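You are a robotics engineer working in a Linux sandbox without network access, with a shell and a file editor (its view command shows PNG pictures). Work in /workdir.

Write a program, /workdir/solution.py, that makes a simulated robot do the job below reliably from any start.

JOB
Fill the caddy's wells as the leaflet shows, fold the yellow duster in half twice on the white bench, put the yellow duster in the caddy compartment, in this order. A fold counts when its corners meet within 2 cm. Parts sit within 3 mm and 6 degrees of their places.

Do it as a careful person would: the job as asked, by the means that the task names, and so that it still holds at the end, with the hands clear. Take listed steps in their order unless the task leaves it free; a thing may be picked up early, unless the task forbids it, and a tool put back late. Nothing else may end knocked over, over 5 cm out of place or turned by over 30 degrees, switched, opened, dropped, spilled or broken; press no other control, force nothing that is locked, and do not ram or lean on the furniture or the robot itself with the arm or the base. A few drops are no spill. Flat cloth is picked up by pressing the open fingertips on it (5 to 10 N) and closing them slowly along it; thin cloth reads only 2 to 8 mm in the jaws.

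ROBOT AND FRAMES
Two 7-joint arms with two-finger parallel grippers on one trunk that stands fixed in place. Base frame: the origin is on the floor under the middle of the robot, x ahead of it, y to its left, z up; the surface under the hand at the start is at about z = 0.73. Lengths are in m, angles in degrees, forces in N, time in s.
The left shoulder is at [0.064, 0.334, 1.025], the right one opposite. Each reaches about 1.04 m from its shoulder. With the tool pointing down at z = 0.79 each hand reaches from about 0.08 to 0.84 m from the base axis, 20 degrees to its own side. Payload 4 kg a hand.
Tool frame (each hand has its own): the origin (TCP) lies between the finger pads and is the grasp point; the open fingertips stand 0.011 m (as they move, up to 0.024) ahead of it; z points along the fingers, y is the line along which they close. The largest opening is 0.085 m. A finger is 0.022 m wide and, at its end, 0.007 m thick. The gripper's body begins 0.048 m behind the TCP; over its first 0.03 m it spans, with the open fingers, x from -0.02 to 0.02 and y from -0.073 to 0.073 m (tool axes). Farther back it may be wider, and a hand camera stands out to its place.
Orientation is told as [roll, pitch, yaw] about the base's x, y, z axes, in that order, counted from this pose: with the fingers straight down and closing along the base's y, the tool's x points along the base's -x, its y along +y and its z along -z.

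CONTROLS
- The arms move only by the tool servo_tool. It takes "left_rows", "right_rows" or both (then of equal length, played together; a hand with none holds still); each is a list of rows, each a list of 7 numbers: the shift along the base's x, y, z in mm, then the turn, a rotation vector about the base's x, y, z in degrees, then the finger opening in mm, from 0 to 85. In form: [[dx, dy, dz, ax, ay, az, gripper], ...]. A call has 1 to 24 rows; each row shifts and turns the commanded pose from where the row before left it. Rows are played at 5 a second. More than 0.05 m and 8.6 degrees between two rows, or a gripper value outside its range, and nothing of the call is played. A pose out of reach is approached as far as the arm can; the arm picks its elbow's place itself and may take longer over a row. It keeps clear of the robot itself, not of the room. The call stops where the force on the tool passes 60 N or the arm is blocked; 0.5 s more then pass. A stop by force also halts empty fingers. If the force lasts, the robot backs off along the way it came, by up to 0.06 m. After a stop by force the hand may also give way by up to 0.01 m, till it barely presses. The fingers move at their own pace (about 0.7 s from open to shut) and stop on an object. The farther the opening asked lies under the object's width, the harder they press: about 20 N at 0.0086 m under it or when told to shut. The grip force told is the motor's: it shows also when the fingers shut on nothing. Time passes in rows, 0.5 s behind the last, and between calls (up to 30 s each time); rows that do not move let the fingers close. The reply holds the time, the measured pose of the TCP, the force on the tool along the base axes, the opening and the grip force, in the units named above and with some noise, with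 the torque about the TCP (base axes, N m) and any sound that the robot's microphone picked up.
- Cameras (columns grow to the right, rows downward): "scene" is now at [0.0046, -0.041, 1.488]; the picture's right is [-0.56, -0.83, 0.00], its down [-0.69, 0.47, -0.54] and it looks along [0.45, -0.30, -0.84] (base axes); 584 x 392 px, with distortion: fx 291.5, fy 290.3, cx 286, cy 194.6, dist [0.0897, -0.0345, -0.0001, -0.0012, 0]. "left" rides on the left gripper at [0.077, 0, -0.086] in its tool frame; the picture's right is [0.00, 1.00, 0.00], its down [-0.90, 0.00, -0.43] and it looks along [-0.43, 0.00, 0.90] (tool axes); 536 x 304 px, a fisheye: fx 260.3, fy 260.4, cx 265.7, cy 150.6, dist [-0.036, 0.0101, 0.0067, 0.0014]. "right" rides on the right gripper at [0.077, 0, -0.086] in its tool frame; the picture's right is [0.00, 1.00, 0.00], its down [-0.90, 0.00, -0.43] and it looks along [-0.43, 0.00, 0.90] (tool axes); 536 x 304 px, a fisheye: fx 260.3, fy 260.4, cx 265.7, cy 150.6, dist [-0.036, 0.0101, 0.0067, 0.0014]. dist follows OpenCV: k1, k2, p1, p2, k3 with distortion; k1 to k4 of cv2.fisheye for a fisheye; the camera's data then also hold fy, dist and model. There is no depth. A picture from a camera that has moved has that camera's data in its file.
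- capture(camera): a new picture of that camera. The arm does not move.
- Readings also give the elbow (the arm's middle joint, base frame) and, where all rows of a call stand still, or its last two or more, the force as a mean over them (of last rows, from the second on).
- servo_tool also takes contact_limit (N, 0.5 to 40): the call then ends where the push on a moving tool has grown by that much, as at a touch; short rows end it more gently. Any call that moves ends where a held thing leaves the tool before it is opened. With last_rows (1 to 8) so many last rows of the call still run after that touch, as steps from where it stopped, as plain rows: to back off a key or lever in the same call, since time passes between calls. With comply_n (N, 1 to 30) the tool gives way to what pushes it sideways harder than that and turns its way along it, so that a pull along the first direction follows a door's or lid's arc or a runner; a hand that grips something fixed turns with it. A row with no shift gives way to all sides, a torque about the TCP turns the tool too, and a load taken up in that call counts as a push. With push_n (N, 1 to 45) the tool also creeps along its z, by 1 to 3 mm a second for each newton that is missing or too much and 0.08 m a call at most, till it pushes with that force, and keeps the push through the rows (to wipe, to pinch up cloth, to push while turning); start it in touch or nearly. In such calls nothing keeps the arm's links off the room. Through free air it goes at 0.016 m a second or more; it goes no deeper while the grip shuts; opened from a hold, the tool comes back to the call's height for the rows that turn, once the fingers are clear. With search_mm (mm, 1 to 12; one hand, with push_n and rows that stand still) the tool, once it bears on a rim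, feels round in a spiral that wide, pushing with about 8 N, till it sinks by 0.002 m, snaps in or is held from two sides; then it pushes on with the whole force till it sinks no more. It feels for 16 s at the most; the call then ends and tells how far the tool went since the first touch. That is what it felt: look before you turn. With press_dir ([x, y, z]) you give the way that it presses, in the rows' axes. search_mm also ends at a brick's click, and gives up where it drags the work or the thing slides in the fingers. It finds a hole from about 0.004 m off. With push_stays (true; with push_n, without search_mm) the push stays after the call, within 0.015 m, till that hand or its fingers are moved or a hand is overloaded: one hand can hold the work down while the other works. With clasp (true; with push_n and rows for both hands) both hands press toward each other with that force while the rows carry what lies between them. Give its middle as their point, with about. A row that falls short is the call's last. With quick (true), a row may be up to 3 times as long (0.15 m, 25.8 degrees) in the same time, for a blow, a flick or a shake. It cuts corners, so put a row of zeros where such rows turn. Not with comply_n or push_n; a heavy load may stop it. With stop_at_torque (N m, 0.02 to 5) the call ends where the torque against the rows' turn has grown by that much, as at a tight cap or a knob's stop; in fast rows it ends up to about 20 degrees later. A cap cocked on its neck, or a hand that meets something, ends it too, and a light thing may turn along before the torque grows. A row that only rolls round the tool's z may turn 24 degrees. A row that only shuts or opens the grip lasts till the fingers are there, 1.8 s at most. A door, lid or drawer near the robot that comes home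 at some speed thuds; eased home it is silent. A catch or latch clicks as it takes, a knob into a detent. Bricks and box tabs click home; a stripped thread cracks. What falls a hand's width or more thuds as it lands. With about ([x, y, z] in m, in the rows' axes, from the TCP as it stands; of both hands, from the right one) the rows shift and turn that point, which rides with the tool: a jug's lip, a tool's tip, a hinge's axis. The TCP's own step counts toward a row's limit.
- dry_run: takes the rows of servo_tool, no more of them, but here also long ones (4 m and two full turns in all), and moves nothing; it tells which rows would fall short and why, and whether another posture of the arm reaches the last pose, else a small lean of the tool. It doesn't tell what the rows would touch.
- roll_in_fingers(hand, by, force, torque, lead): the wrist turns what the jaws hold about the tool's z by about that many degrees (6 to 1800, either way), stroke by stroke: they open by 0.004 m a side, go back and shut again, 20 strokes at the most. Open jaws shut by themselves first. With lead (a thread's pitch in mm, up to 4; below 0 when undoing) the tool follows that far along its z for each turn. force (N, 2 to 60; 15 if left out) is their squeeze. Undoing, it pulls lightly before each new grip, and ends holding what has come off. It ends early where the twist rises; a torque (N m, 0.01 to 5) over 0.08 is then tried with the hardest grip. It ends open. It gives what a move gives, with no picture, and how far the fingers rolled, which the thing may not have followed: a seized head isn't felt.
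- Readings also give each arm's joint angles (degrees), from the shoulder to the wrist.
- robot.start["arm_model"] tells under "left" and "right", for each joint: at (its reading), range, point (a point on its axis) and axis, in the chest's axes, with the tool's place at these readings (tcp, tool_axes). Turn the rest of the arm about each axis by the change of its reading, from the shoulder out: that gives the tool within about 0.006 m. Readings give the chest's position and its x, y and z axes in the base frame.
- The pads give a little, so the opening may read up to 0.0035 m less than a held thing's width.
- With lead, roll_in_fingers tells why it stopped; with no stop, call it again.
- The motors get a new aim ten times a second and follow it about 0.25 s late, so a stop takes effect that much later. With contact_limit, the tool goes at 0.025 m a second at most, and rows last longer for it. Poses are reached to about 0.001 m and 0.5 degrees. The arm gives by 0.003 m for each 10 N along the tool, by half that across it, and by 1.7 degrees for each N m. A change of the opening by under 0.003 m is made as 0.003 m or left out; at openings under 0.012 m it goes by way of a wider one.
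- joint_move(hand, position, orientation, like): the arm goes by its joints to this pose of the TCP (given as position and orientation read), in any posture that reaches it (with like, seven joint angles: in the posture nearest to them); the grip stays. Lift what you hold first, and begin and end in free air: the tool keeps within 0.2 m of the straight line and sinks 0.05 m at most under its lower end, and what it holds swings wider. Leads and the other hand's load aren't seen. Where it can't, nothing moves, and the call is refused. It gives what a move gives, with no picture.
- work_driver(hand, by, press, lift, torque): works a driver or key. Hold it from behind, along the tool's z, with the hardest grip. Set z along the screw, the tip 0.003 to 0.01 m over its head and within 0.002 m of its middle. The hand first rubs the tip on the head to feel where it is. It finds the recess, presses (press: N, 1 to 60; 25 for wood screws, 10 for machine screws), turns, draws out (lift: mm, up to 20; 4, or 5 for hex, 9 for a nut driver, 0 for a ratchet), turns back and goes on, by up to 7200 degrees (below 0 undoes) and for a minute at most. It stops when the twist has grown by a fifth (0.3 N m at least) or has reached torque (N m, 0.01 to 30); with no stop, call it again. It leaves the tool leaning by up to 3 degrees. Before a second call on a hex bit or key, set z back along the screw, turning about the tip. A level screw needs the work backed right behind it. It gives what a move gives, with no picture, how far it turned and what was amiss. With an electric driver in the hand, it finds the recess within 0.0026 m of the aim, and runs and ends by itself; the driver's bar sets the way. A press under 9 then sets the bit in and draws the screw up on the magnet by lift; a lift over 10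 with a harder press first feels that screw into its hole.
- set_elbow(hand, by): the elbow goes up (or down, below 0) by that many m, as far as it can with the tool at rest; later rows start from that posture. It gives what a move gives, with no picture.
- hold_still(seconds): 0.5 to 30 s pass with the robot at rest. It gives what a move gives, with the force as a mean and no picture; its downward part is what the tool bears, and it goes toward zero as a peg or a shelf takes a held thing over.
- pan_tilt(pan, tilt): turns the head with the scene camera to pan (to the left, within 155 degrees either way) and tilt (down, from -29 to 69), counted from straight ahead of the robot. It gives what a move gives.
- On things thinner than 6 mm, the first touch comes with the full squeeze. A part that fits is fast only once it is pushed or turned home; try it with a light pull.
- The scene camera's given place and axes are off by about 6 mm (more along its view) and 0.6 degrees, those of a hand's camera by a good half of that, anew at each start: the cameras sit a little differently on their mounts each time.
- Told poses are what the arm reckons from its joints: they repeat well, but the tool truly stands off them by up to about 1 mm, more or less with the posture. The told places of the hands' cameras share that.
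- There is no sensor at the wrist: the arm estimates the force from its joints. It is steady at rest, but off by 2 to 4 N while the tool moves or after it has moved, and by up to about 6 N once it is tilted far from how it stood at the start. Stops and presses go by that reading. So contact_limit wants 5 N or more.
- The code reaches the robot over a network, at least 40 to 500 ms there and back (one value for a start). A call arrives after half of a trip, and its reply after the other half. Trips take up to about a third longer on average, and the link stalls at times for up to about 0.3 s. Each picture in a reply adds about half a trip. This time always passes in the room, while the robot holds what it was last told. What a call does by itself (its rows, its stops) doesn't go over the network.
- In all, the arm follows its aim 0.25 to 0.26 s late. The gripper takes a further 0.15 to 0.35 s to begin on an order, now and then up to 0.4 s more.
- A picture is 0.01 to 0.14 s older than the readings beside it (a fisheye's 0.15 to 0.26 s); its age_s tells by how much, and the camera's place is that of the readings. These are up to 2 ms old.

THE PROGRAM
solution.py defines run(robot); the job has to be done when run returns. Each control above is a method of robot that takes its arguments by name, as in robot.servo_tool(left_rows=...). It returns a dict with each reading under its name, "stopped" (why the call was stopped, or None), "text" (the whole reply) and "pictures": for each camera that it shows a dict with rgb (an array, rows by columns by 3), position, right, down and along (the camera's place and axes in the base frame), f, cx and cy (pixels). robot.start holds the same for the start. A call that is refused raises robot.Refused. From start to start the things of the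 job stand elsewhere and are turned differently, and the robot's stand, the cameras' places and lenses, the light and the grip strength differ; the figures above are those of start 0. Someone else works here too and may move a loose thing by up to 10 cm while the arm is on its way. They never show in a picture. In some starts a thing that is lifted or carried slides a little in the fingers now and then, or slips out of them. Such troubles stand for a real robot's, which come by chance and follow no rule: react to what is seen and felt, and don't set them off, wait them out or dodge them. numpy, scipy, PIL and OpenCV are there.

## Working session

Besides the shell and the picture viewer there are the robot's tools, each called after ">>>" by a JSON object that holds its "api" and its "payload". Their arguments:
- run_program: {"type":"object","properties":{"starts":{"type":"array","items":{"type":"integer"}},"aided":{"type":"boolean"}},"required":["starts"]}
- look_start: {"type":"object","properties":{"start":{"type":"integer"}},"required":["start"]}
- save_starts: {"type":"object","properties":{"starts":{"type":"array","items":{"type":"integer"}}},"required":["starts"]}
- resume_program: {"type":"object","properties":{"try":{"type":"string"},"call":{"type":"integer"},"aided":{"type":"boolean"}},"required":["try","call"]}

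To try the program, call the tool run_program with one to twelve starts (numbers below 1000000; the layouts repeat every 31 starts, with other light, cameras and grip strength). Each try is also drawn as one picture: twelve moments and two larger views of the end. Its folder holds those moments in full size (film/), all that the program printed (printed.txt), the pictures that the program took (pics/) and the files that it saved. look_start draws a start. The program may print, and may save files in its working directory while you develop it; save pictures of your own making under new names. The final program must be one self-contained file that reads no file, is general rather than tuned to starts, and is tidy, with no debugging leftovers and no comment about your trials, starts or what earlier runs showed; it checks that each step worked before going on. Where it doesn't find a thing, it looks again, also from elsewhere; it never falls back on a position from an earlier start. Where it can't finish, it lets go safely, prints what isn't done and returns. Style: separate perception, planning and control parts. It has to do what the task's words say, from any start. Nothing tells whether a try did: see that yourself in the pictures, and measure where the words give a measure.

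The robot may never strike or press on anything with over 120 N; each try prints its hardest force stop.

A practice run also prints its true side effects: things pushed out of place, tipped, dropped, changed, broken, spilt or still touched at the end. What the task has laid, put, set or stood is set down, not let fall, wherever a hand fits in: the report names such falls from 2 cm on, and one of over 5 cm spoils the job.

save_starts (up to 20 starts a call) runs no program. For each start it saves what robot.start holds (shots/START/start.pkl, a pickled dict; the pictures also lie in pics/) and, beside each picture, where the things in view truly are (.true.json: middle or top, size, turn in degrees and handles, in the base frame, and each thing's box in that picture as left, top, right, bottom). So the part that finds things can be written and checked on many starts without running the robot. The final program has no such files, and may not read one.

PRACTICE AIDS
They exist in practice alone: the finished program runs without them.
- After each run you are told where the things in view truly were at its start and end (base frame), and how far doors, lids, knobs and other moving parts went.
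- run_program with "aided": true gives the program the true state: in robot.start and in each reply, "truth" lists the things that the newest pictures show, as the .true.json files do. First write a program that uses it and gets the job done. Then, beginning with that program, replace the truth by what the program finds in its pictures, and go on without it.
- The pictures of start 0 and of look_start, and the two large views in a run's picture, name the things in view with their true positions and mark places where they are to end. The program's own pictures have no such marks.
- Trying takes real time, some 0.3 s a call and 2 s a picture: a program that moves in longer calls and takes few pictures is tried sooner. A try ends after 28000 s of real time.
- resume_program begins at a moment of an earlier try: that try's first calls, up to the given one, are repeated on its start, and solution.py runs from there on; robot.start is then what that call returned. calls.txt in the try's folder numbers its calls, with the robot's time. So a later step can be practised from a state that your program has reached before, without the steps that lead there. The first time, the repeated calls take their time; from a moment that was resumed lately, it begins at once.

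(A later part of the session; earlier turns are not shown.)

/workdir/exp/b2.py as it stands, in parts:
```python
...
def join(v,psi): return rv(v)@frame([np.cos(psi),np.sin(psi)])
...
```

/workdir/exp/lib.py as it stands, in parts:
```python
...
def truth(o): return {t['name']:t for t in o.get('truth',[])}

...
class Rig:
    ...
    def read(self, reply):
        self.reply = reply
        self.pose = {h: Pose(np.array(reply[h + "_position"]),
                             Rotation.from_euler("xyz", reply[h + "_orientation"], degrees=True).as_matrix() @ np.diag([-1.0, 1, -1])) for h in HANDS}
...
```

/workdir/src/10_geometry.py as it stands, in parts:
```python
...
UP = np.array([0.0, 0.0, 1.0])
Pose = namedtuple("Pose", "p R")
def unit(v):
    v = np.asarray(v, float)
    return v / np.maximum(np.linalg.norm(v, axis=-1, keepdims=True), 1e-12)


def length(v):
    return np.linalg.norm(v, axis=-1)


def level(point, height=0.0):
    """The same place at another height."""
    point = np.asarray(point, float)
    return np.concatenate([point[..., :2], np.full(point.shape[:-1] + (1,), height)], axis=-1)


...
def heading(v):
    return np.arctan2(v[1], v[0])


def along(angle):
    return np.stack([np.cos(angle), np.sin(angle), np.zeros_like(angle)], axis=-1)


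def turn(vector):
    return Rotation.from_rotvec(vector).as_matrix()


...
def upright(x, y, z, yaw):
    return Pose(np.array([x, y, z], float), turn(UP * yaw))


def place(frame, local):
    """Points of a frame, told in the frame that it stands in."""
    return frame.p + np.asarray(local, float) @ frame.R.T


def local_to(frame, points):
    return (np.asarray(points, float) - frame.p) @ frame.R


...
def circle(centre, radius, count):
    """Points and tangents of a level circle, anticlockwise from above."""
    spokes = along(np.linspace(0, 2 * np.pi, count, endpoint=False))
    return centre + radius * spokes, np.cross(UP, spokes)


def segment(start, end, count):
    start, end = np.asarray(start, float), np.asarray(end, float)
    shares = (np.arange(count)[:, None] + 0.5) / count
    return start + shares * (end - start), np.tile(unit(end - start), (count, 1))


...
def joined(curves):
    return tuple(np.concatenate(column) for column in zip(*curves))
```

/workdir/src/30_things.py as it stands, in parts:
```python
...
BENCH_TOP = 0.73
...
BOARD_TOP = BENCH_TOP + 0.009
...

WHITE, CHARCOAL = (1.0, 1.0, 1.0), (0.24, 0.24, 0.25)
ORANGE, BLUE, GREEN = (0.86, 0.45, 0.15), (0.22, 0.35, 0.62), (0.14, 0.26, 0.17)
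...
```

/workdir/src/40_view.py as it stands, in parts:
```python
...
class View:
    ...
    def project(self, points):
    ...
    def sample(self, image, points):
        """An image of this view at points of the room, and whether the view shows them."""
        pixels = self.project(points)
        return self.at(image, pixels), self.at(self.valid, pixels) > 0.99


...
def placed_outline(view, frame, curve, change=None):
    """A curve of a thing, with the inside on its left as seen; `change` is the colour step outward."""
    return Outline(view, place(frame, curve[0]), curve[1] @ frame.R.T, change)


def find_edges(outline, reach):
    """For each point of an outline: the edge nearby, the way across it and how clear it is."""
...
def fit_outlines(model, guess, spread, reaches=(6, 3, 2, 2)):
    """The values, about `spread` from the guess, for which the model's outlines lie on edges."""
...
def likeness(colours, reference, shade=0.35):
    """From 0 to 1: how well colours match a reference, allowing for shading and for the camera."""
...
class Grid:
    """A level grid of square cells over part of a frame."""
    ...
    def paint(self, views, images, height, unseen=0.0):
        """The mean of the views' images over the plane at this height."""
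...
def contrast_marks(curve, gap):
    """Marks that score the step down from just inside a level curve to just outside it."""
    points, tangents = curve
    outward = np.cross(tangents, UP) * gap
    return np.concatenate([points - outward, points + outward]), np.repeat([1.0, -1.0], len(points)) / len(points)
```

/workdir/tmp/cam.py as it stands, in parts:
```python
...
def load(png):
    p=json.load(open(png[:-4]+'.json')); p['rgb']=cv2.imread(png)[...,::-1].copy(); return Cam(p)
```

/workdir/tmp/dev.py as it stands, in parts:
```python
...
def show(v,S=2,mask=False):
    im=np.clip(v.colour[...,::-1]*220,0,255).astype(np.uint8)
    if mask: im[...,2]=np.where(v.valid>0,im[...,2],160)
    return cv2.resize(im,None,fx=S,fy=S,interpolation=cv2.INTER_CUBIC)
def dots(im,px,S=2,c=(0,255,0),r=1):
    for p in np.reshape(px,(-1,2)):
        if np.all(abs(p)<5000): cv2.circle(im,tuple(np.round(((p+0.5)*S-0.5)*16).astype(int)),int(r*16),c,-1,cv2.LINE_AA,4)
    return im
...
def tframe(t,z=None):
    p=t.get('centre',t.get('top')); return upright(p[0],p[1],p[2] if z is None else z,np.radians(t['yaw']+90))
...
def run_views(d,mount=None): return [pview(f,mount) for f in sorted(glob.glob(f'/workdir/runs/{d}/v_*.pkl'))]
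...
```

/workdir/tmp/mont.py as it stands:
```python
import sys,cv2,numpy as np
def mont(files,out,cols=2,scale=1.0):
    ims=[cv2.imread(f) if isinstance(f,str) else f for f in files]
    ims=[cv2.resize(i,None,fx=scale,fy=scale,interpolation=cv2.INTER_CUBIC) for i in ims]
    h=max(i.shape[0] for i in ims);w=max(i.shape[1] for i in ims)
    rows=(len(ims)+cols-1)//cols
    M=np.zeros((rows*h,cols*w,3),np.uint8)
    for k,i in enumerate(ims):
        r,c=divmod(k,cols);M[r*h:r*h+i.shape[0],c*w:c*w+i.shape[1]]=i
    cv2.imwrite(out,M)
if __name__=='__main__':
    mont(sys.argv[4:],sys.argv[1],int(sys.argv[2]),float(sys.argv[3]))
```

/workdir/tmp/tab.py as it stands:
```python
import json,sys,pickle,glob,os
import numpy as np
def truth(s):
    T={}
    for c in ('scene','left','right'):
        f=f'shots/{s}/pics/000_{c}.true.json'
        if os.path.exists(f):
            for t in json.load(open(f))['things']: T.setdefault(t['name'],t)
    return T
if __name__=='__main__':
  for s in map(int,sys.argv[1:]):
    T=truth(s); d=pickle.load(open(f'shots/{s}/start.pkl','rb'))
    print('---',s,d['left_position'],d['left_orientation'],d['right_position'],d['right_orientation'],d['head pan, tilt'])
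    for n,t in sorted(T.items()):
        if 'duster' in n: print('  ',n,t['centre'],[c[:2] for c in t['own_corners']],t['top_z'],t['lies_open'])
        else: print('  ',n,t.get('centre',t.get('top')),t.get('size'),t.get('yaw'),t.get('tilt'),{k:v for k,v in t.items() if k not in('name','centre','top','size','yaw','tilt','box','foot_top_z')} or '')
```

View /workdir/tmp/m.png

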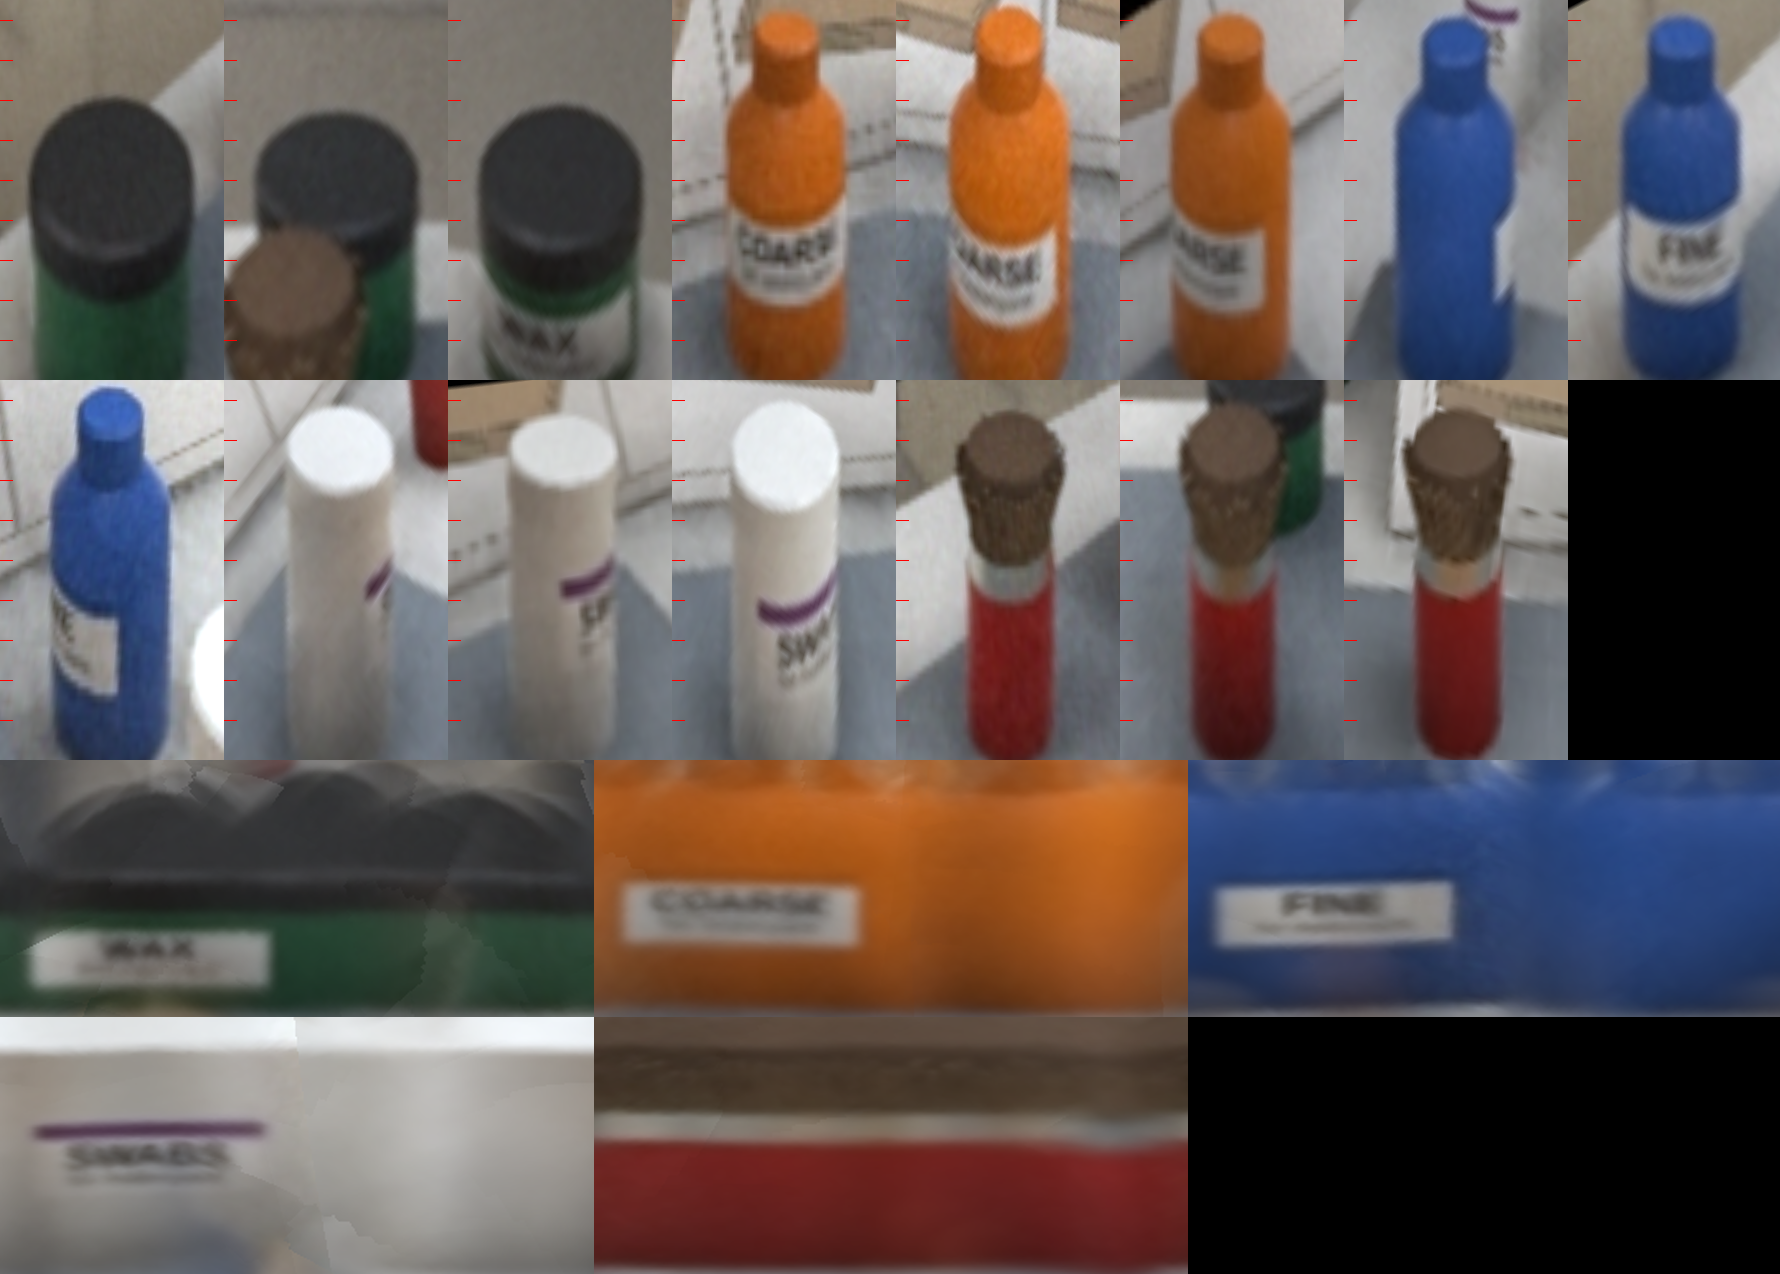

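```bash
cd /workdir && python3 - <<'E'
p='src/30_things.py'; s=open(p).read()
s=s[:s.index("WHITE, CHARCOAL")]+'''WHITE, CHARCOAL, STEEL, PURPLE = (0.9, 0.9, 0.9), (0.24, 0.24, 0.25), (0.62, 0.62, 0.6), (0.5, 0.33, 0.52)
ORANGE, BLUE, GREEN = (0.86, 0.45, 0.15), (0.22, 0.35, 0.62), (0.15, 0.29, 0.2)
RED, BRISTLE = (0.5, 0.15, 0.15), (0.4, 0.32, 0.26)

# A part is round. Its frame stands on the middle of its foot, with the label toward -x.
# profile: (radius, height) from the foot up; bands: (up to this height, colour); label: (from, to, colour);
# grip: the height of the TCP on it.
Part = namedtuple("Part", "name profile bands label grip")
BOTTLE = ((0.015, 0.0), (0.015, 0.052), (0.0082, 0.062), (0.0082, 0.076))
PARTS = (
    Part("green wax pot", ((0.020, 0.0), (0.020, 0.032), (0.0205, 0.0322), (0.0205, 0.043)),
         ((0.032, GREEN), (1.0, CHARCOAL)), (0.010, 0.0256, WHITE), 0.047),
    Part("orange polish bottle", BOTTLE, ((1.0, ORANGE),), (0.022, 0.040, WHITE), 0.050),
    Part("blue polish bottle", BOTTLE, ((1.0, BLUE),), (0.022, 0.040, WHITE), 0.050),
    Part("white swab tube", ((0.013, 0.0), (0.013, 0.0685)), ((1.0, WHITE),), (0.0425, 0.045, PURPLE), 0.052),
    Part("red buffing brush", ((0.011, 0.0), (0.011, 0.047), (0.013, 0.067), (0.011, 0.072)),
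         ((0.039, RED), (0.047, STEEL), (1.0, BRISTLE)), None, 0.050),
)
LABEL_ARC = np.radians(144)


def height_of(part):
    return part.profile[-1][1]


def radius_of(part, height=None):
    """The part's radius at a height, or else its largest."""
    radii, heights = np.transpose(part.profile)
    return radii.max() if height is None else np.interp(height, heights, radii, left=0.0, right=0.0)


def colour_of(part, height):
    return next(colour for top, colour in part.bands if height <= top)


@functools.lru_cache(maxsize=None)
def part_skin(part, spacing=0.0025):
    heights = np.linspace(0, height_of(part), int(height_of(part) / spacing) + 1)
    rings = [(z, radius_of(part, z)) for z in heights]
    rings += [(z, r) for z in heights[[0, -1]] for r in np.arange(0, radius_of(part, z), spacing)]
    return np.concatenate([circle(UP * z, r, int(2 * np.pi * r / spacing) + 1)[0] for z, r in rings])
'''
open(p,'w').write(s)
E
cat > src/55_parts.py <<'E'
# --------------------------------------------------------------------------------------
# Perception: the parts
# --------------------------------------------------------------------------------------

def unhidden(part, eye, points):
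    """Which points of a part's surface the part itself doesn't hide from an eye in its frame."""
    rays = points[:, None] + unit(eye - points)[:, None] * np.arange(0.002, 0.06, 0.002)[:, None]
    return np.all(length(rays[..., :2]) >= radius_of(part, rays[..., 2]) - 0.0002, axis=1)


def part_edges(part, eye):
    """The rims and flanks of a part that make edges, seen from an eye in its frame."""
    curves = [circle(UP * z, r, 48) for r, z in (part.profile[0], part.profile[-1])]
    for (r0, z0), (r1, z1) in zip(part.profile, part.profile[1:]):
        grazing = (r0 + (r1 - r0) / (z1 - z0) * (eye[2] - z0)) / max(length(eye[:2]), 1e-6)
        if abs(grazing) < 1 and z1 - z0 > 0.003:
            for spoke in along(heading(eye) + np.arccos(grazing) * np.array([-1, 1])):
                curves.append(segment(r0 * spoke + UP * z0, r1 * spoke + UP * z1, int((z1 - z0) / 0.002)))
    points, tangents = joined(curves)
    keep = unhidden(part, eye, points)
    return points[keep], tangents[keep]


def views_of(views, point, most=6):
    """The nearest of the views that show a point."""
    showing = [view for view in views if view.sample(view.valid, point[None])[1][0]]
    return sorted(showing, key=lambda view: length(view.camera.p - point))[:most]


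def refine_part(views, part, pose, spread, axes=np.eye(3), reaches=(5, 3, 2, 2)):
    """The part's pose near a guess. `spread` gives its shifts along and its turns about the axes."""
    middle = UP * height_of(part) / 2
    curves = [part_edges(part, local_to(pose, view.camera.p)) for view in views]

    def posed(v):
        R = turn(axes @ v[3:]) @ pose.R
        return Pose(place(pose, middle) + axes @ v[:3] - R @ middle, R)

    def model(v):
        frame = posed(v)
        return [placed_outline(view, frame, curve) for view, curve in zip(views, curves)]

    fit = fit_outlines(model, np.zeros(6), spread, reaches)
    return posed(fit.values), fit


def colour_agreement(views, part, pose):
    """From 0 to 1: how well the colours where the part would show are the part's."""
    heights = np.linspace(0.004, height_of(part) - 0.002, 14)
    rings = [(*circle(UP * z, radius_of(part, z), 16), z) for z in heights]
    points, tangents = joined(ring[:2] for ring in rings)
    normals = np.cross(tangents, UP)
    lid = circle(UP * height_of(part), 0.6 * part.profile[-1][0], 16)[0]
    points, normals = np.vstack([points, lid]), np.vstack([normals, np.tile(UP, (16, 1))])
    total = weight = 0.0
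    for view in views:
        eye = local_to(pose, view.camera.p)
        colours, shown = view.sample(view.colour, place(pose, points))
        facing = np.maximum(np.sum(unit(eye - points) * normals, axis=1) - 0.1, 0) * shown * unhidden(part, eye, points)
        match, foot = np.zeros(len(points)), 0.0
        for top, colour in part.bands:
            band = (points[:, 2] > foot) & (points[:, 2] <= top)
            match[band], foot = likeness(colours[band], colour, 0.5), top
        if part.label:
            facing *= (points[:, 2] < part.label[0] - 0.003) | (points[:, 2] > part.label[1] + 0.003)
        total, weight = total + match @ facing, weight + facing.sum()
    return total / max(weight, 1.0)


def is_lying(pose):
    return pose.R[2, 2] < 0.7


def lying_pose(part, middle, yaw, support):
    R = turn(UP * yaw) @ turn([0.0, np.pi / 2, 0.0])
    return Pose(level(middle, support + radius_of(part)) - R[:, 2] * height_of(part) / 2, R)


def peaks(score, count, apart):
    """The cells of the highest peaks of a map."""
    rows, columns = np.nonzero(score == ndimage.maximum_filter(score, apart))
    order = np.argsort(-score[rows, columns])[:count]
    return list(zip(rows[order], columns[order]))


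def part_guesses(views, part, grid, free):
    """Likely poses of a part, standing or lying, on the free cells of a grid."""
    radius, height, support = radius_of(part), height_of(part), (BENCH_TOP + BOARD_TOP) / 2
    if part.bands[0][1] == WHITE:
        images = {WHITE: [np.clip(view.colour.min(axis=2), 0.6, 1.2) * 3 for view in views]}
        rim = contrast_marks(circle(np.zeros(3), radius, 32), 0.004)
        standing = np.max([grid.match(grid.paint(views, images[WHITE], z + height, 2.4), *rim)
                           for z in (BENCH_TOP, BOARD_TOP)], axis=0)
    else:
        images = {colour: [likeness(view.colour, colour, 0.5) for view in views] for _, colour in part.bands}
        standing = sum(grid.match(grid.paint(views, images[colour_of(part, z)], support + z),
                                  circle(np.zeros(3), 0.7 * radius_of(part, z), 12)[0], np.ones(12))
                       for z in np.linspace(0.1, 1.0, 5) * height)
    guesses = [upright(*grid.points[cell][:2], support, 0.0) for cell in peaks(np.where(free, standing, -9), 3, 9)]
    layers = {colour: grid.paint(views, images[colour], support + radius, np.median(images[colour][0])) for colour in images}
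    yaws = np.radians(np.arange(0, 360, 15))
    lying = np.zeros((len(yaws), *grid.shape))
    for colour, layer in layers.items():
        heights = np.array([z for z in np.linspace(0.002, height - 0.002, 24) if colour_of(part, z) == colour])
        marks = np.concatenate([np.column_stack([heights - height / 2, side * (radius_of(part, heights) + out), 0 * heights])
                                for out in (-0.006, 0.005) for side in (-1, 1)])
        lying += [grid.match(layer, marks, np.repeat([1.0, -1.0], 2 * len(heights)), yaw) for yaw in yaws]
    for cell in peaks(np.where(free, lying.max(axis=0), -9), 2, 15):
        yaw = yaws[np.argmax(lying[(slice(None), *cell)])]
        guesses += [lying_pose(part, grid.points[cell], yaw + flip, support) for flip in (0, np.pi)]
    return guesses


def check_part(views, part, guess):
    """The guess refined on the views that show it, and from 0 to 1 how sure that is the part."""
    views = views_of(views, place(guess, UP * height_of(part) / 2))
    if not views:
        return guess, 0.0
    pose = guess
    for reaches in ((6, 4), (3, 2, 2)):
        spread = (0.004, 0.004, 0.003, 0.02, 0.02, 0.1) if is_lying(pose) else (0.004, 0.004, 0.003, 0.08, 0.08, 1e-4)
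        pose, fit = refine_part(views, part, pose, spread, reaches=reaches)
    return pose, fit.share * np.sqrt(colour_agreement(views, part, pose))
E
cat > tmp/t.py <<'E'
from dev import *
import time
M=pickle.load(open('tmp/m23.pkl','rb'))
for s in M:
    T=tab.truth(s); V=run_views(f'023_start{s}',M[s])[3:-1]; B=tframe(T['white bench']); g=Grid(B,(-0.3,0.27),(-0.365,0.38),0.003); t0=time.time()
    free=~((g.local[...,0]>0.09)&(g.local[...,1]<0.245)); o=[]
    for p in PARTS:
        t=T[p.name]; R=[check_part(V,p,x) for x in part_guesses(V,p,g,free)]
        err=[length(place(x,UP*height_of(p)/2)-t['centre'])*1000 for x,_ in R]; k=int(np.argmax([q for _,q in R]))
        o.append('%d e%.1f t%d q%.2f/%.2f'%(k,err[k],np.degrees(np.arccos(min(1,R[k][0].R[2,2]))),R[k][1],max([q for (x,q),e in zip(R,err) if e>8 or x.R[:,2]@R[k][0].R[:,2]<.5]+[0])))
    print(s,' | '.join(o),round(time.time()-t0,1))
E
python3 tmp/t.py
```

```text
0 0 e1.5 t0 q0.53/0.26 | 0 e1.1 t1 q0.68/0.32 | 0 e1.6 t0 q0.61/0.25 | 0 e1.1 t1 q0.74/0.57 | 0 e0.9 t3 q0.65/0.19 2.3
1 0 e1.0 t2 q0.50/0.28 | 0 e0.9 t2 q0.64/0.29 | 0 e1.4 t0 q0.87/0.36 | 0 e1.8 t0 q0.75/0.56 | 0 e2.5 t0 q0.48/0.32 2.2
3 0 e2.2 t3 q0.58/0.37 | 0 e0.8 t0 q0.84/0.18 | 0 e1.3 t1 q0.79/0.24 | 0 e0.9 t0 q0.72/0.43 | 0 e2.8 t0 q0.55/0.23 2.3
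5 0 e1.3 t1 q0.52/0.25 | 0 e0.8 t0 q0.64/0.18 | 0 e0.7 t2 q0.70/0.24 | 0 e1.0 t0 q0.83/0.59 | 0 e2.7 t0 q0.48/0.22 2.1
6 0 e1.8 t1 q0.63/0.24 | 3 e0.7 t91 q0.50/0.30 | 0 e1.4 t0 q0.71/0.26 | 0 e1.6 t1 q0.91/0.41 | 0 e2.3 t2 q0.63/0.35 1.9
9 0 e1.8 t1 q0.60/0.33 | 0 e0.8 t0 q0.63/0.21 | 0 e1.5 t0 q0.75/0.28 | 0 e1.9 t0 q0.64/0.51 | 0 e0.7 t3 q0.56/0.24 2.5
14 0 e2.2 t2 q0.59/0.31 | 0 e1.1 t0 q0.75/0.25 | 0 e1.4 t1 q0.83/0.25 | 0 e0.5 t1 q0.77/0.42 | 0 e3.8 t1 q0.61/0.19 2.1
16 0 e2.4 t2 q0.61/0.31 | 0 e1.7 t1 q0.63/0.23 | 0 e1.8 t0 q0.75/0.27 | 3 e654.2 t90 q0.46/0.46 | 0 e4.2 t0 q0.55/0.22 2.1
19 0 e2.6 t1 q0.67/0.29 | 0 e1.3 t1 q0.62/0.25 | 0 e1.1 t2 q0.73/0.23 | 0 e1.1 t0 q0.75/0.42 | 0 e0.9 t3 q0.49/0.21 2.1
20 0 e2.3 t1 q0.64/0.30 | 0 e1.0 t0 q0.70/0.28 | 3 e1.0 t90 q0.49/0.30 | 0 e0.8 t0 q0.74/0.32 | 0 e3.1 t0 q0.52/0.18 1.9
26 0 e2.3 t2 q0.63/0.27 | 3 e1.7 t90 q0.68/0.37 | 0 e6.9 t0 q0.39/0.25 | 0 e3.2 t0 q0.80/0.37 | 0 e4.4 t1 q0.62/0.18 1.9
27 0 e4.5 t6 q0.52/0.25 | 0 e1.2 t0 q0.67/0.22 | 0 e1.0 t1 q0.79/0.25 | 0 e0.8 t0 q0.68/0.37 | 0 e3.6 t3 q0.52/0.20 2.5
```

```bash
cd /workdir && cat > tmp/prof.py <<'E'
from dev import *
M=pickle.load(open('tmp/m23.pkl','rb')); D={s:run_views(f'023_start{s}',M[s])[3:-1] for s in M}; out=[]
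for p in PARTS[:2]+PARTS[3:]:
    rows=[]; C=[]
    for s in M:
        t=tab.truth(s)[p.name]
        if t['tilt']: continue
        b=np.array(t['centre'])-UP*t['size'][2]/2; b[2]=0.73 if b[2]<.735 else .739
        V=views_of(D[s],b+UP*.03); x,f=refine_part(V,p,upright(*b,0),(.002,.002,1e-5,1e-5,1e-5,1e-5),reaches=(3,2,2))
        for v in V:
            c=part_edges(p,local_to(x,v.camera.p)); o=placed_outline(v,x,c); e,n,cl,sh=find_edges(o,3); px=v.project(o.points)
            rad=unit(level(c[0])); dr=np.sum((v.project(o.points+rad*1e-3)-px)*n,1); dz=np.sum((v.project(o.points+UP*1e-3)-px)*n,1); m=np.sum((e-px)*n,1)
            rows.append(np.column_stack([c[0][:,2],dr,dz,m,cl,np.sum(rad*unit(level(v.camera.p-b)),1),abs(c[1][:,2])>.1])[cl>.2]); d=v.camera.p-b
            C.append((-length(d[:2])/length(d)**2.5,v,o,px))
    R=np.vstack(rows); print(p.name)
    fl=R[R[:,6]>0]
    print(' flank dr',[(int(z*1000),round(float(np.median(fl[k,3]/fl[k,1])),2)) for z in np.arange(0,.08,.006) if (k:=(fl[:,0]>=z)&(fl[:,0]<z+.006)).sum()>10])
    for z in (0,height_of(p)):
        r=R[(R[:,6]==0)&(abs(R[:,0]-z)<1e-6)]
        print(' rim',z,[(lo,round(float(np.median(r[k,3]/r[k,1])),2),round(float(np.median(r[k,2]/r[k,1])),2)) for lo in(-1,-.5,0,.5) if (k:=(r[:,5]>=lo)&(r[:,5]<lo+.5)).sum()>10])
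    for _,v,o,px in sorted(C,key=lambda c:c[0])[:4]:
        im=dots(show(v,5),px,5,r=1.2); c=(px.mean(0)*5).astype(int); out.append(cv2.getRectSubPix(im,(440,400),tuple(map(float,c))))
mont(out,'tmp/m.png',4,1)
E
python3 tmp/prof.py
```

```text
green wax pot
 flank dr [(0, -0.85), (6, -0.99), (12, -0.94), (18, -0.75), (24, -0.37), (30, -0.03), (36, 0.03)]
 rim 0 [(-0.5, -0.5, 0.12), (0, -0.79, -0.08), (0.5, -1.08, -0.42)]
 rim 0.043 [(-1, -0.37, 0.63), (-0.5, -0.34, 0.25), (0, 0.19, -0.06), (0.5, 0.77, -0.47)]
orange polish bottle
 flank dr [(0, -0.67), (6, -0.54), (12, -0.33), (18, -0.27), (24, -0.33), (30, -0.35), (36, -0.22), (42, -0.19), (48, -0.2), (54, 0.17), (60, 0.03), (66, 0.06), (72, 0.12)]
 rim 0 [(-0.5, -0.62, 0.1), (0, -0.89, -0.08), (0.5, -1.11, -0.47)]
 rim 0.076 [(-1, -0.31, 0.76), (-0.5, -0.15, 0.24), (0, 0.31, -0.14), (0.5, 0.46, -0.67)]
white swab tube
 flank dr [(0, 0.01), (6, 0.11), (12, 0.07), (18, 0.01), (24, -0.08), (30, -0.03), (36, -0.04), (42, 0.05), (48, 0.02), (54, 0.16), (60, 0.14), (66, 0.17)]
 rim 0 [(-0.5, -0.3, 0.1), (0, -0.22, -0.09), (0.5, -0.52, -0.44)]
 rim 0.0685 [(-1, 0.17, 0.58), (-0.5, 0.16, 0.21), (0, 0.26, -0.08), (0.5, 0.43, -0.48)]
red buffing brush
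 flank dr [(0, -0.74), (6, -0.72), (12, -0.66), (18, -0.59), (24, -0.43), (30, -0.22), (36, -0.47), (42, -0.88), (48, -0.54), (54, 0.16), (60, 0.75), (66, -0.47)]
 rim 0 [(-0.5, -0.67, 0.1), (0, -0.74, -0.13), (0.5, -0.61, -0.62)]
 rim 0.072 [(-1, -3.08, 0.89), (-0.5, -1.34, 0.29), (0, 1.15, -0.16), (0.5, 2.44, -0.77)]
```

View /workdir/tmp/m.png

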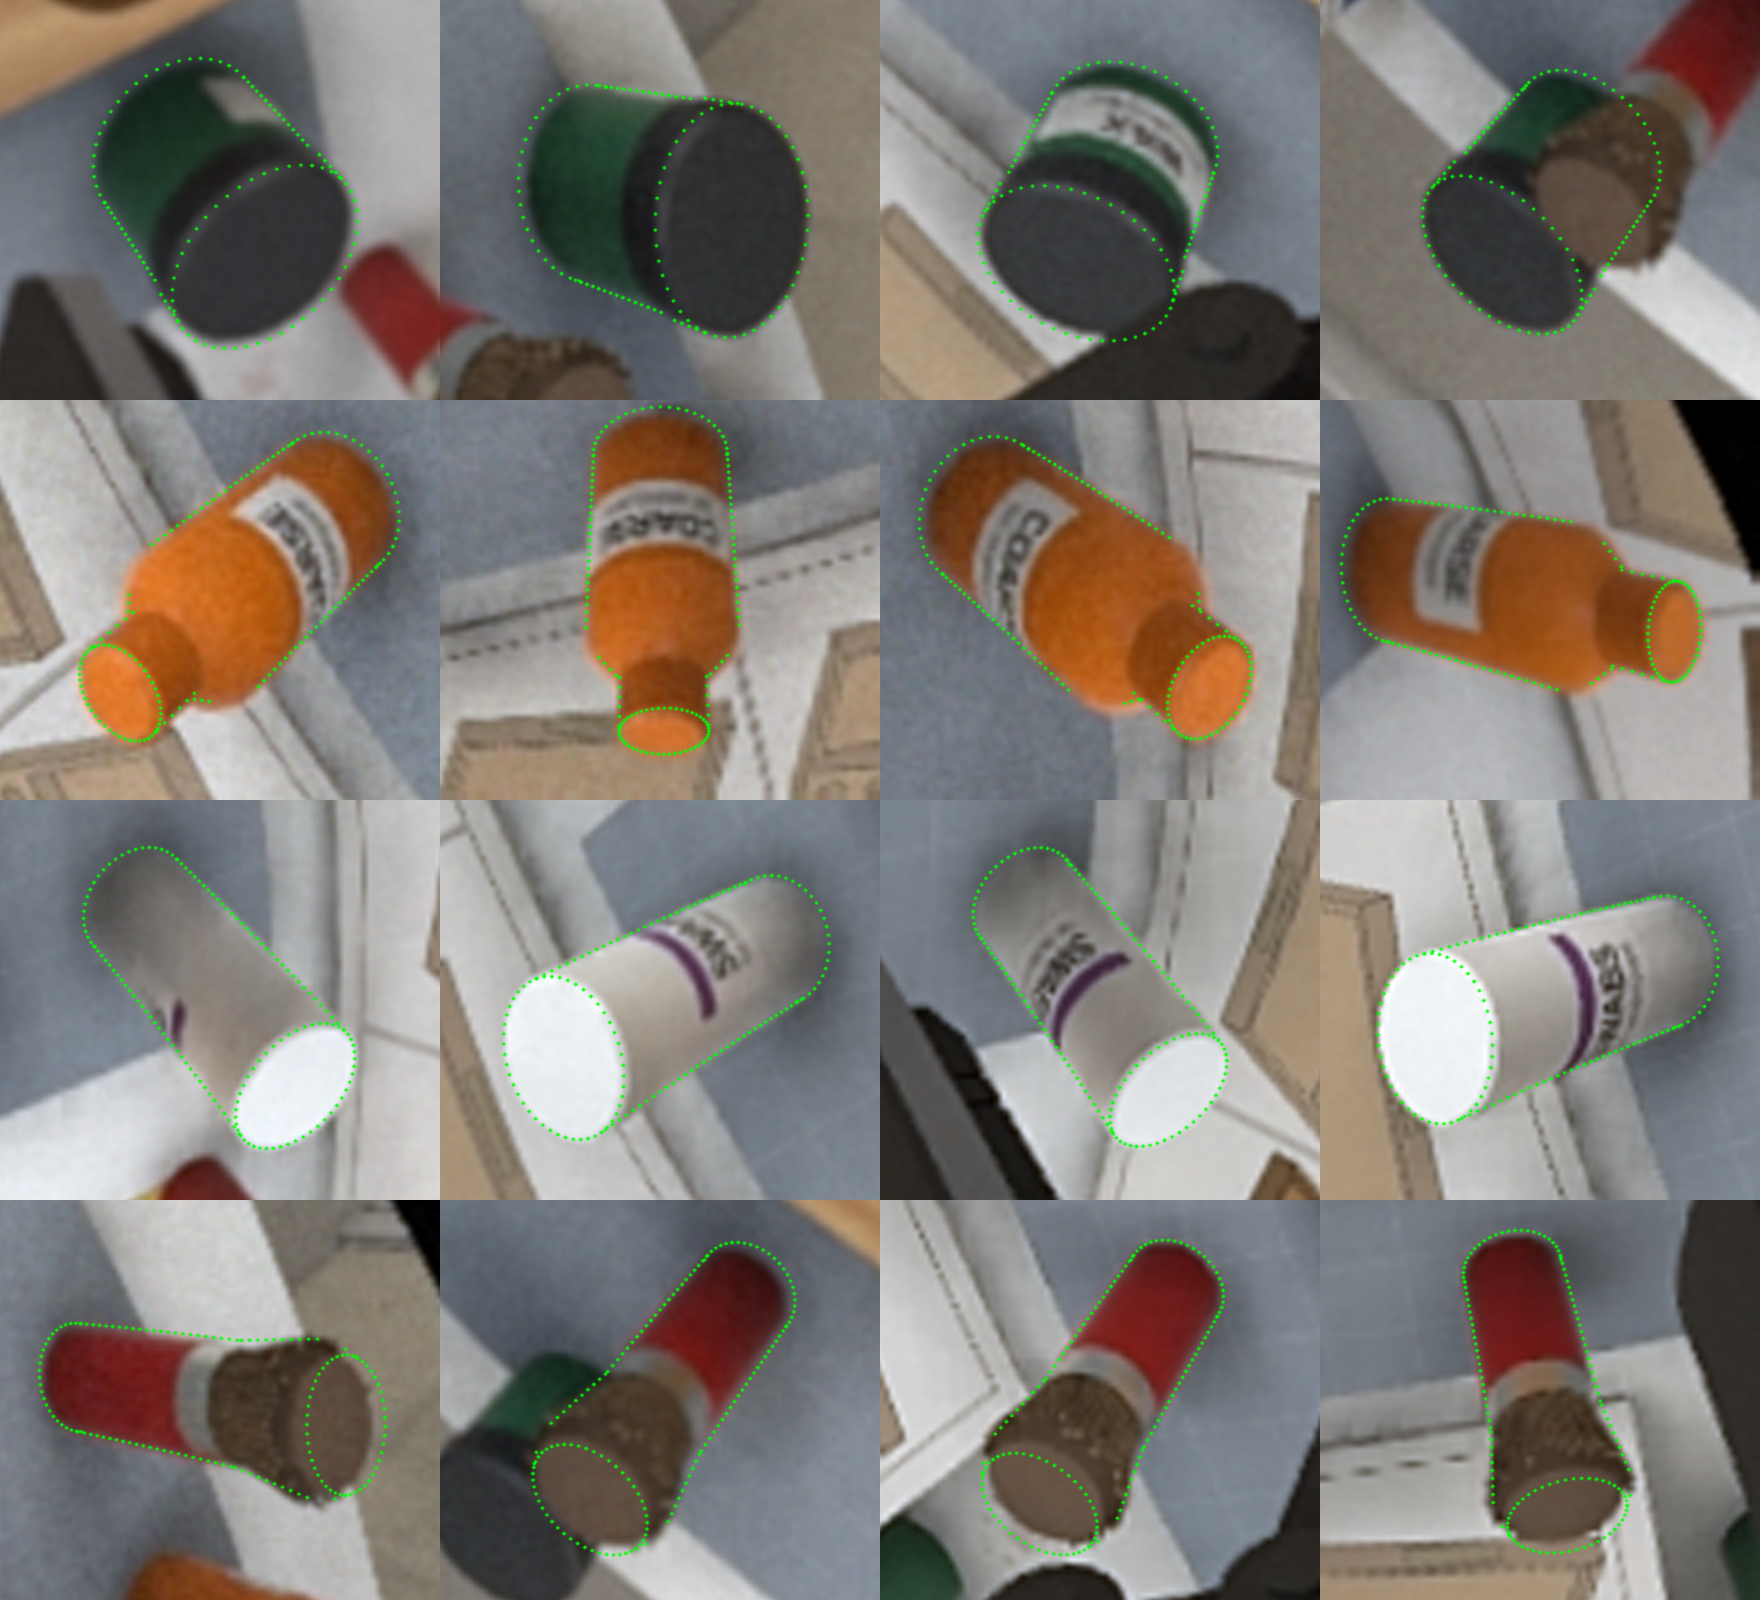

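```bash
cd /workdir && python3 - <<'E'
p='src/55_parts.py'; s=open(p).read()
a=s.index("def part_edges"); b=s.index("def views_of")
s=s[:a]+'''def part_edges(part, eye):
    """The rims and flanks of a part that make edges, seen from an eye in its frame."""
    profile = np.array([(0.0, 0.0), *part.profile, (0.0, height_of(part))])
    spokes = along(np.linspace(0, 2 * np.pi, 48, endpoint=False))
    curves, facing = [], []
    for (r0, z0), (r1, z1) in zip(profile, profile[1:]):
        facing.append((z1 - z0) * (spokes @ eye - r0) > (r1 - r0) * (eye[2] - z0))
        if z1 - z0 > 0.003 and 0 < facing[-1].sum() < len(spokes):
            grazing = (r0 + (r1 - r0) / (z1 - z0) * (eye[2] - z0)) / length(eye[:2])
            for spoke in along(heading(eye) + np.arccos(grazing) * np.array([-1, 1])):
                curves.append(segment(r0 * spoke + UP * z0, r1 * spoke + UP * z1, int((z1 - z0) / 0.002)))
    for (r, z), below, above in zip(part.profile, facing, facing[1:]):
        shows = (below | above) if z == height_of(part) else (below != above)
        curves.append((UP * z + r * spokes[shows], np.cross(UP, spokes[shows])))
    points, tangents = joined(curves)
    keep = unhidden(part, eye, points)
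    return points[keep], tangents[keep]


'''+s[b:]
open(p,'w').write(s)
E
cat > tmp/prof.py <<'E'
from dev import *
import sys
GAM=float(sys.argv[1])
M=pickle.load(open('tmp/m23.pkl','rb')); D={s:run_views(f'023_start{s}',M[s])[3:-1] for s in M}; out=[]
for V in D.values():
    for v in V: v.colour=(v.colour**GAM/GAM**.5).astype(np.float32)
P0={0:[(.0185,0),(.0193,.001),(.0193,.032),(.0204,.0322),(.0204,.0425),(.0195,.0437)],1:[(.014,0),(.0148,.001),(.0148,.052),(.0135,.056),(.0082,.062),(.0082,.0757)],3:[(.0128,0),(.013,.058),(.0131,.0687)],4:[(.0104,0),(.0106,.04),(.0102,.047),(.0128,.064),(.0108,.069)]}
for i,prof in P0.items():
    p=PARTS[i]._replace(profile=tuple(prof))
    for it in range(4):
        A=[];Y=[];W=[];E=[];pr=np.array(p.profile); n=len(pr)
        for s in M:
          for nm in ([p.name] if i!=1 else [p.name,PARTS[2].name]):
            t=tab.truth(s)[nm]
            if t['tilt']: continue
            b=np.array(t['centre'])-UP*t['size'][2]/2; b[2]=0.73 if b[2]<.735 else .739
            V=views_of(D[s],b+UP*.03); x,f=refine_part(V,p,upright(*b,0),(.002,.002,1e-5,1e-5,1e-5,1e-5),reaches=(3,2)); E.append([f.share,f.scatter,*(x.p-b)[:2]*1000])
            for v in V:
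                c=part_edges(p,local_to(x,v.camera.p)); o=placed_outline(v,x,c); e,nn,cl,sh=find_edges(o,2); px=v.project(o.points)
                rad=unit(level(c[0])); dr=np.sum((v.project(o.points+rad*1e-3)-px)*nn,1); dz=np.sum((v.project(o.points+UP*1e-3)-px)*nn,1); m=np.sum((e-px)*nn,1)
                H=np.column_stack([np.interp(c[0][:,2],pr[:,1],np.eye(n)[k]) for k in range(n)])
                A.append(np.column_stack([H*dr[:,None],(H*dz[:,None])[:,1:]])); Y.append(m); W.append(cl/(1+(m/.6)**2)**2)
        A=np.vstack(A);Y=np.concatenate(Y);W=np.concatenate(W)
        d=np.linalg.solve(A.T*W@A+np.diag([3]*n+[30]*(n-1)),A.T*W@Y)/1000
        pr[:,0]+=d[:n]; pr[1:,1]+=d[n:]; pr[:,1]=np.maximum.accumulate(pr[:,1]-np.arange(n)*1e-4)+np.arange(n)*1e-4; p=p._replace(profile=tuple(map(tuple,pr)))
    print(p.name,(pr*1000).round(2).tolist(),np.mean(E,0)[:2].round(3),np.std(E,0)[2:].round(2))
E
python3 tmp/prof.py 1; python3 tmp/prof.py 2.2
```

```text
green wax pot [[18.09, 0.0], [19.27, 0.84], [19.34, 31.26], [20.39, 32.24], [20.48, 42.02], [20.21, 42.69]] [0.824 0.393] [0.47 0.63]
orange polish bottle [[13.21, 0.0], [14.48, 1.18], [14.83, 52.23], [13.05, 55.84], [8.4, 62.13], [8.35, 75.2]] [0.891 0.364] [0.52 0.62]
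white swab tube [[12.82, 0.0], [13.16, 58.0], [13.25, 68.47]] [0.886 0.399] [0.4  0.46]
red buffing brush [[10.03, 0.0], [10.76, 39.95], [9.91, 47.07], [13.35, 64.33], [10.97, 69.0]] [0.931 0.354] [0.5 0.7]
green wax pot [[18.46, 0.0], [19.51, 0.65], [19.5, 31.64], [20.65, 32.18], [20.67, 42.09], [20.52, 42.54]] [0.812 0.367] [0.45 0.63]
orange polish bottle [[13.71, 0.0], [14.78, 1.04], [15.05, 52.45], [13.68, 55.76], [8.64, 62.09], [8.37, 75.33]] [0.872 0.355] [0.52 0.6 ]
white swab tube [[12.8, 0.0], [13.02, 58.0], [13.1, 68.49]] [0.875 0.394] [0.41 0.47]
red buffing brush [[10.47, 0.0], [10.98, 39.94], [10.16, 47.08], [13.64, 64.33], [10.98, 69.22]] [0.922 0.335] [0.5  0.72]
```

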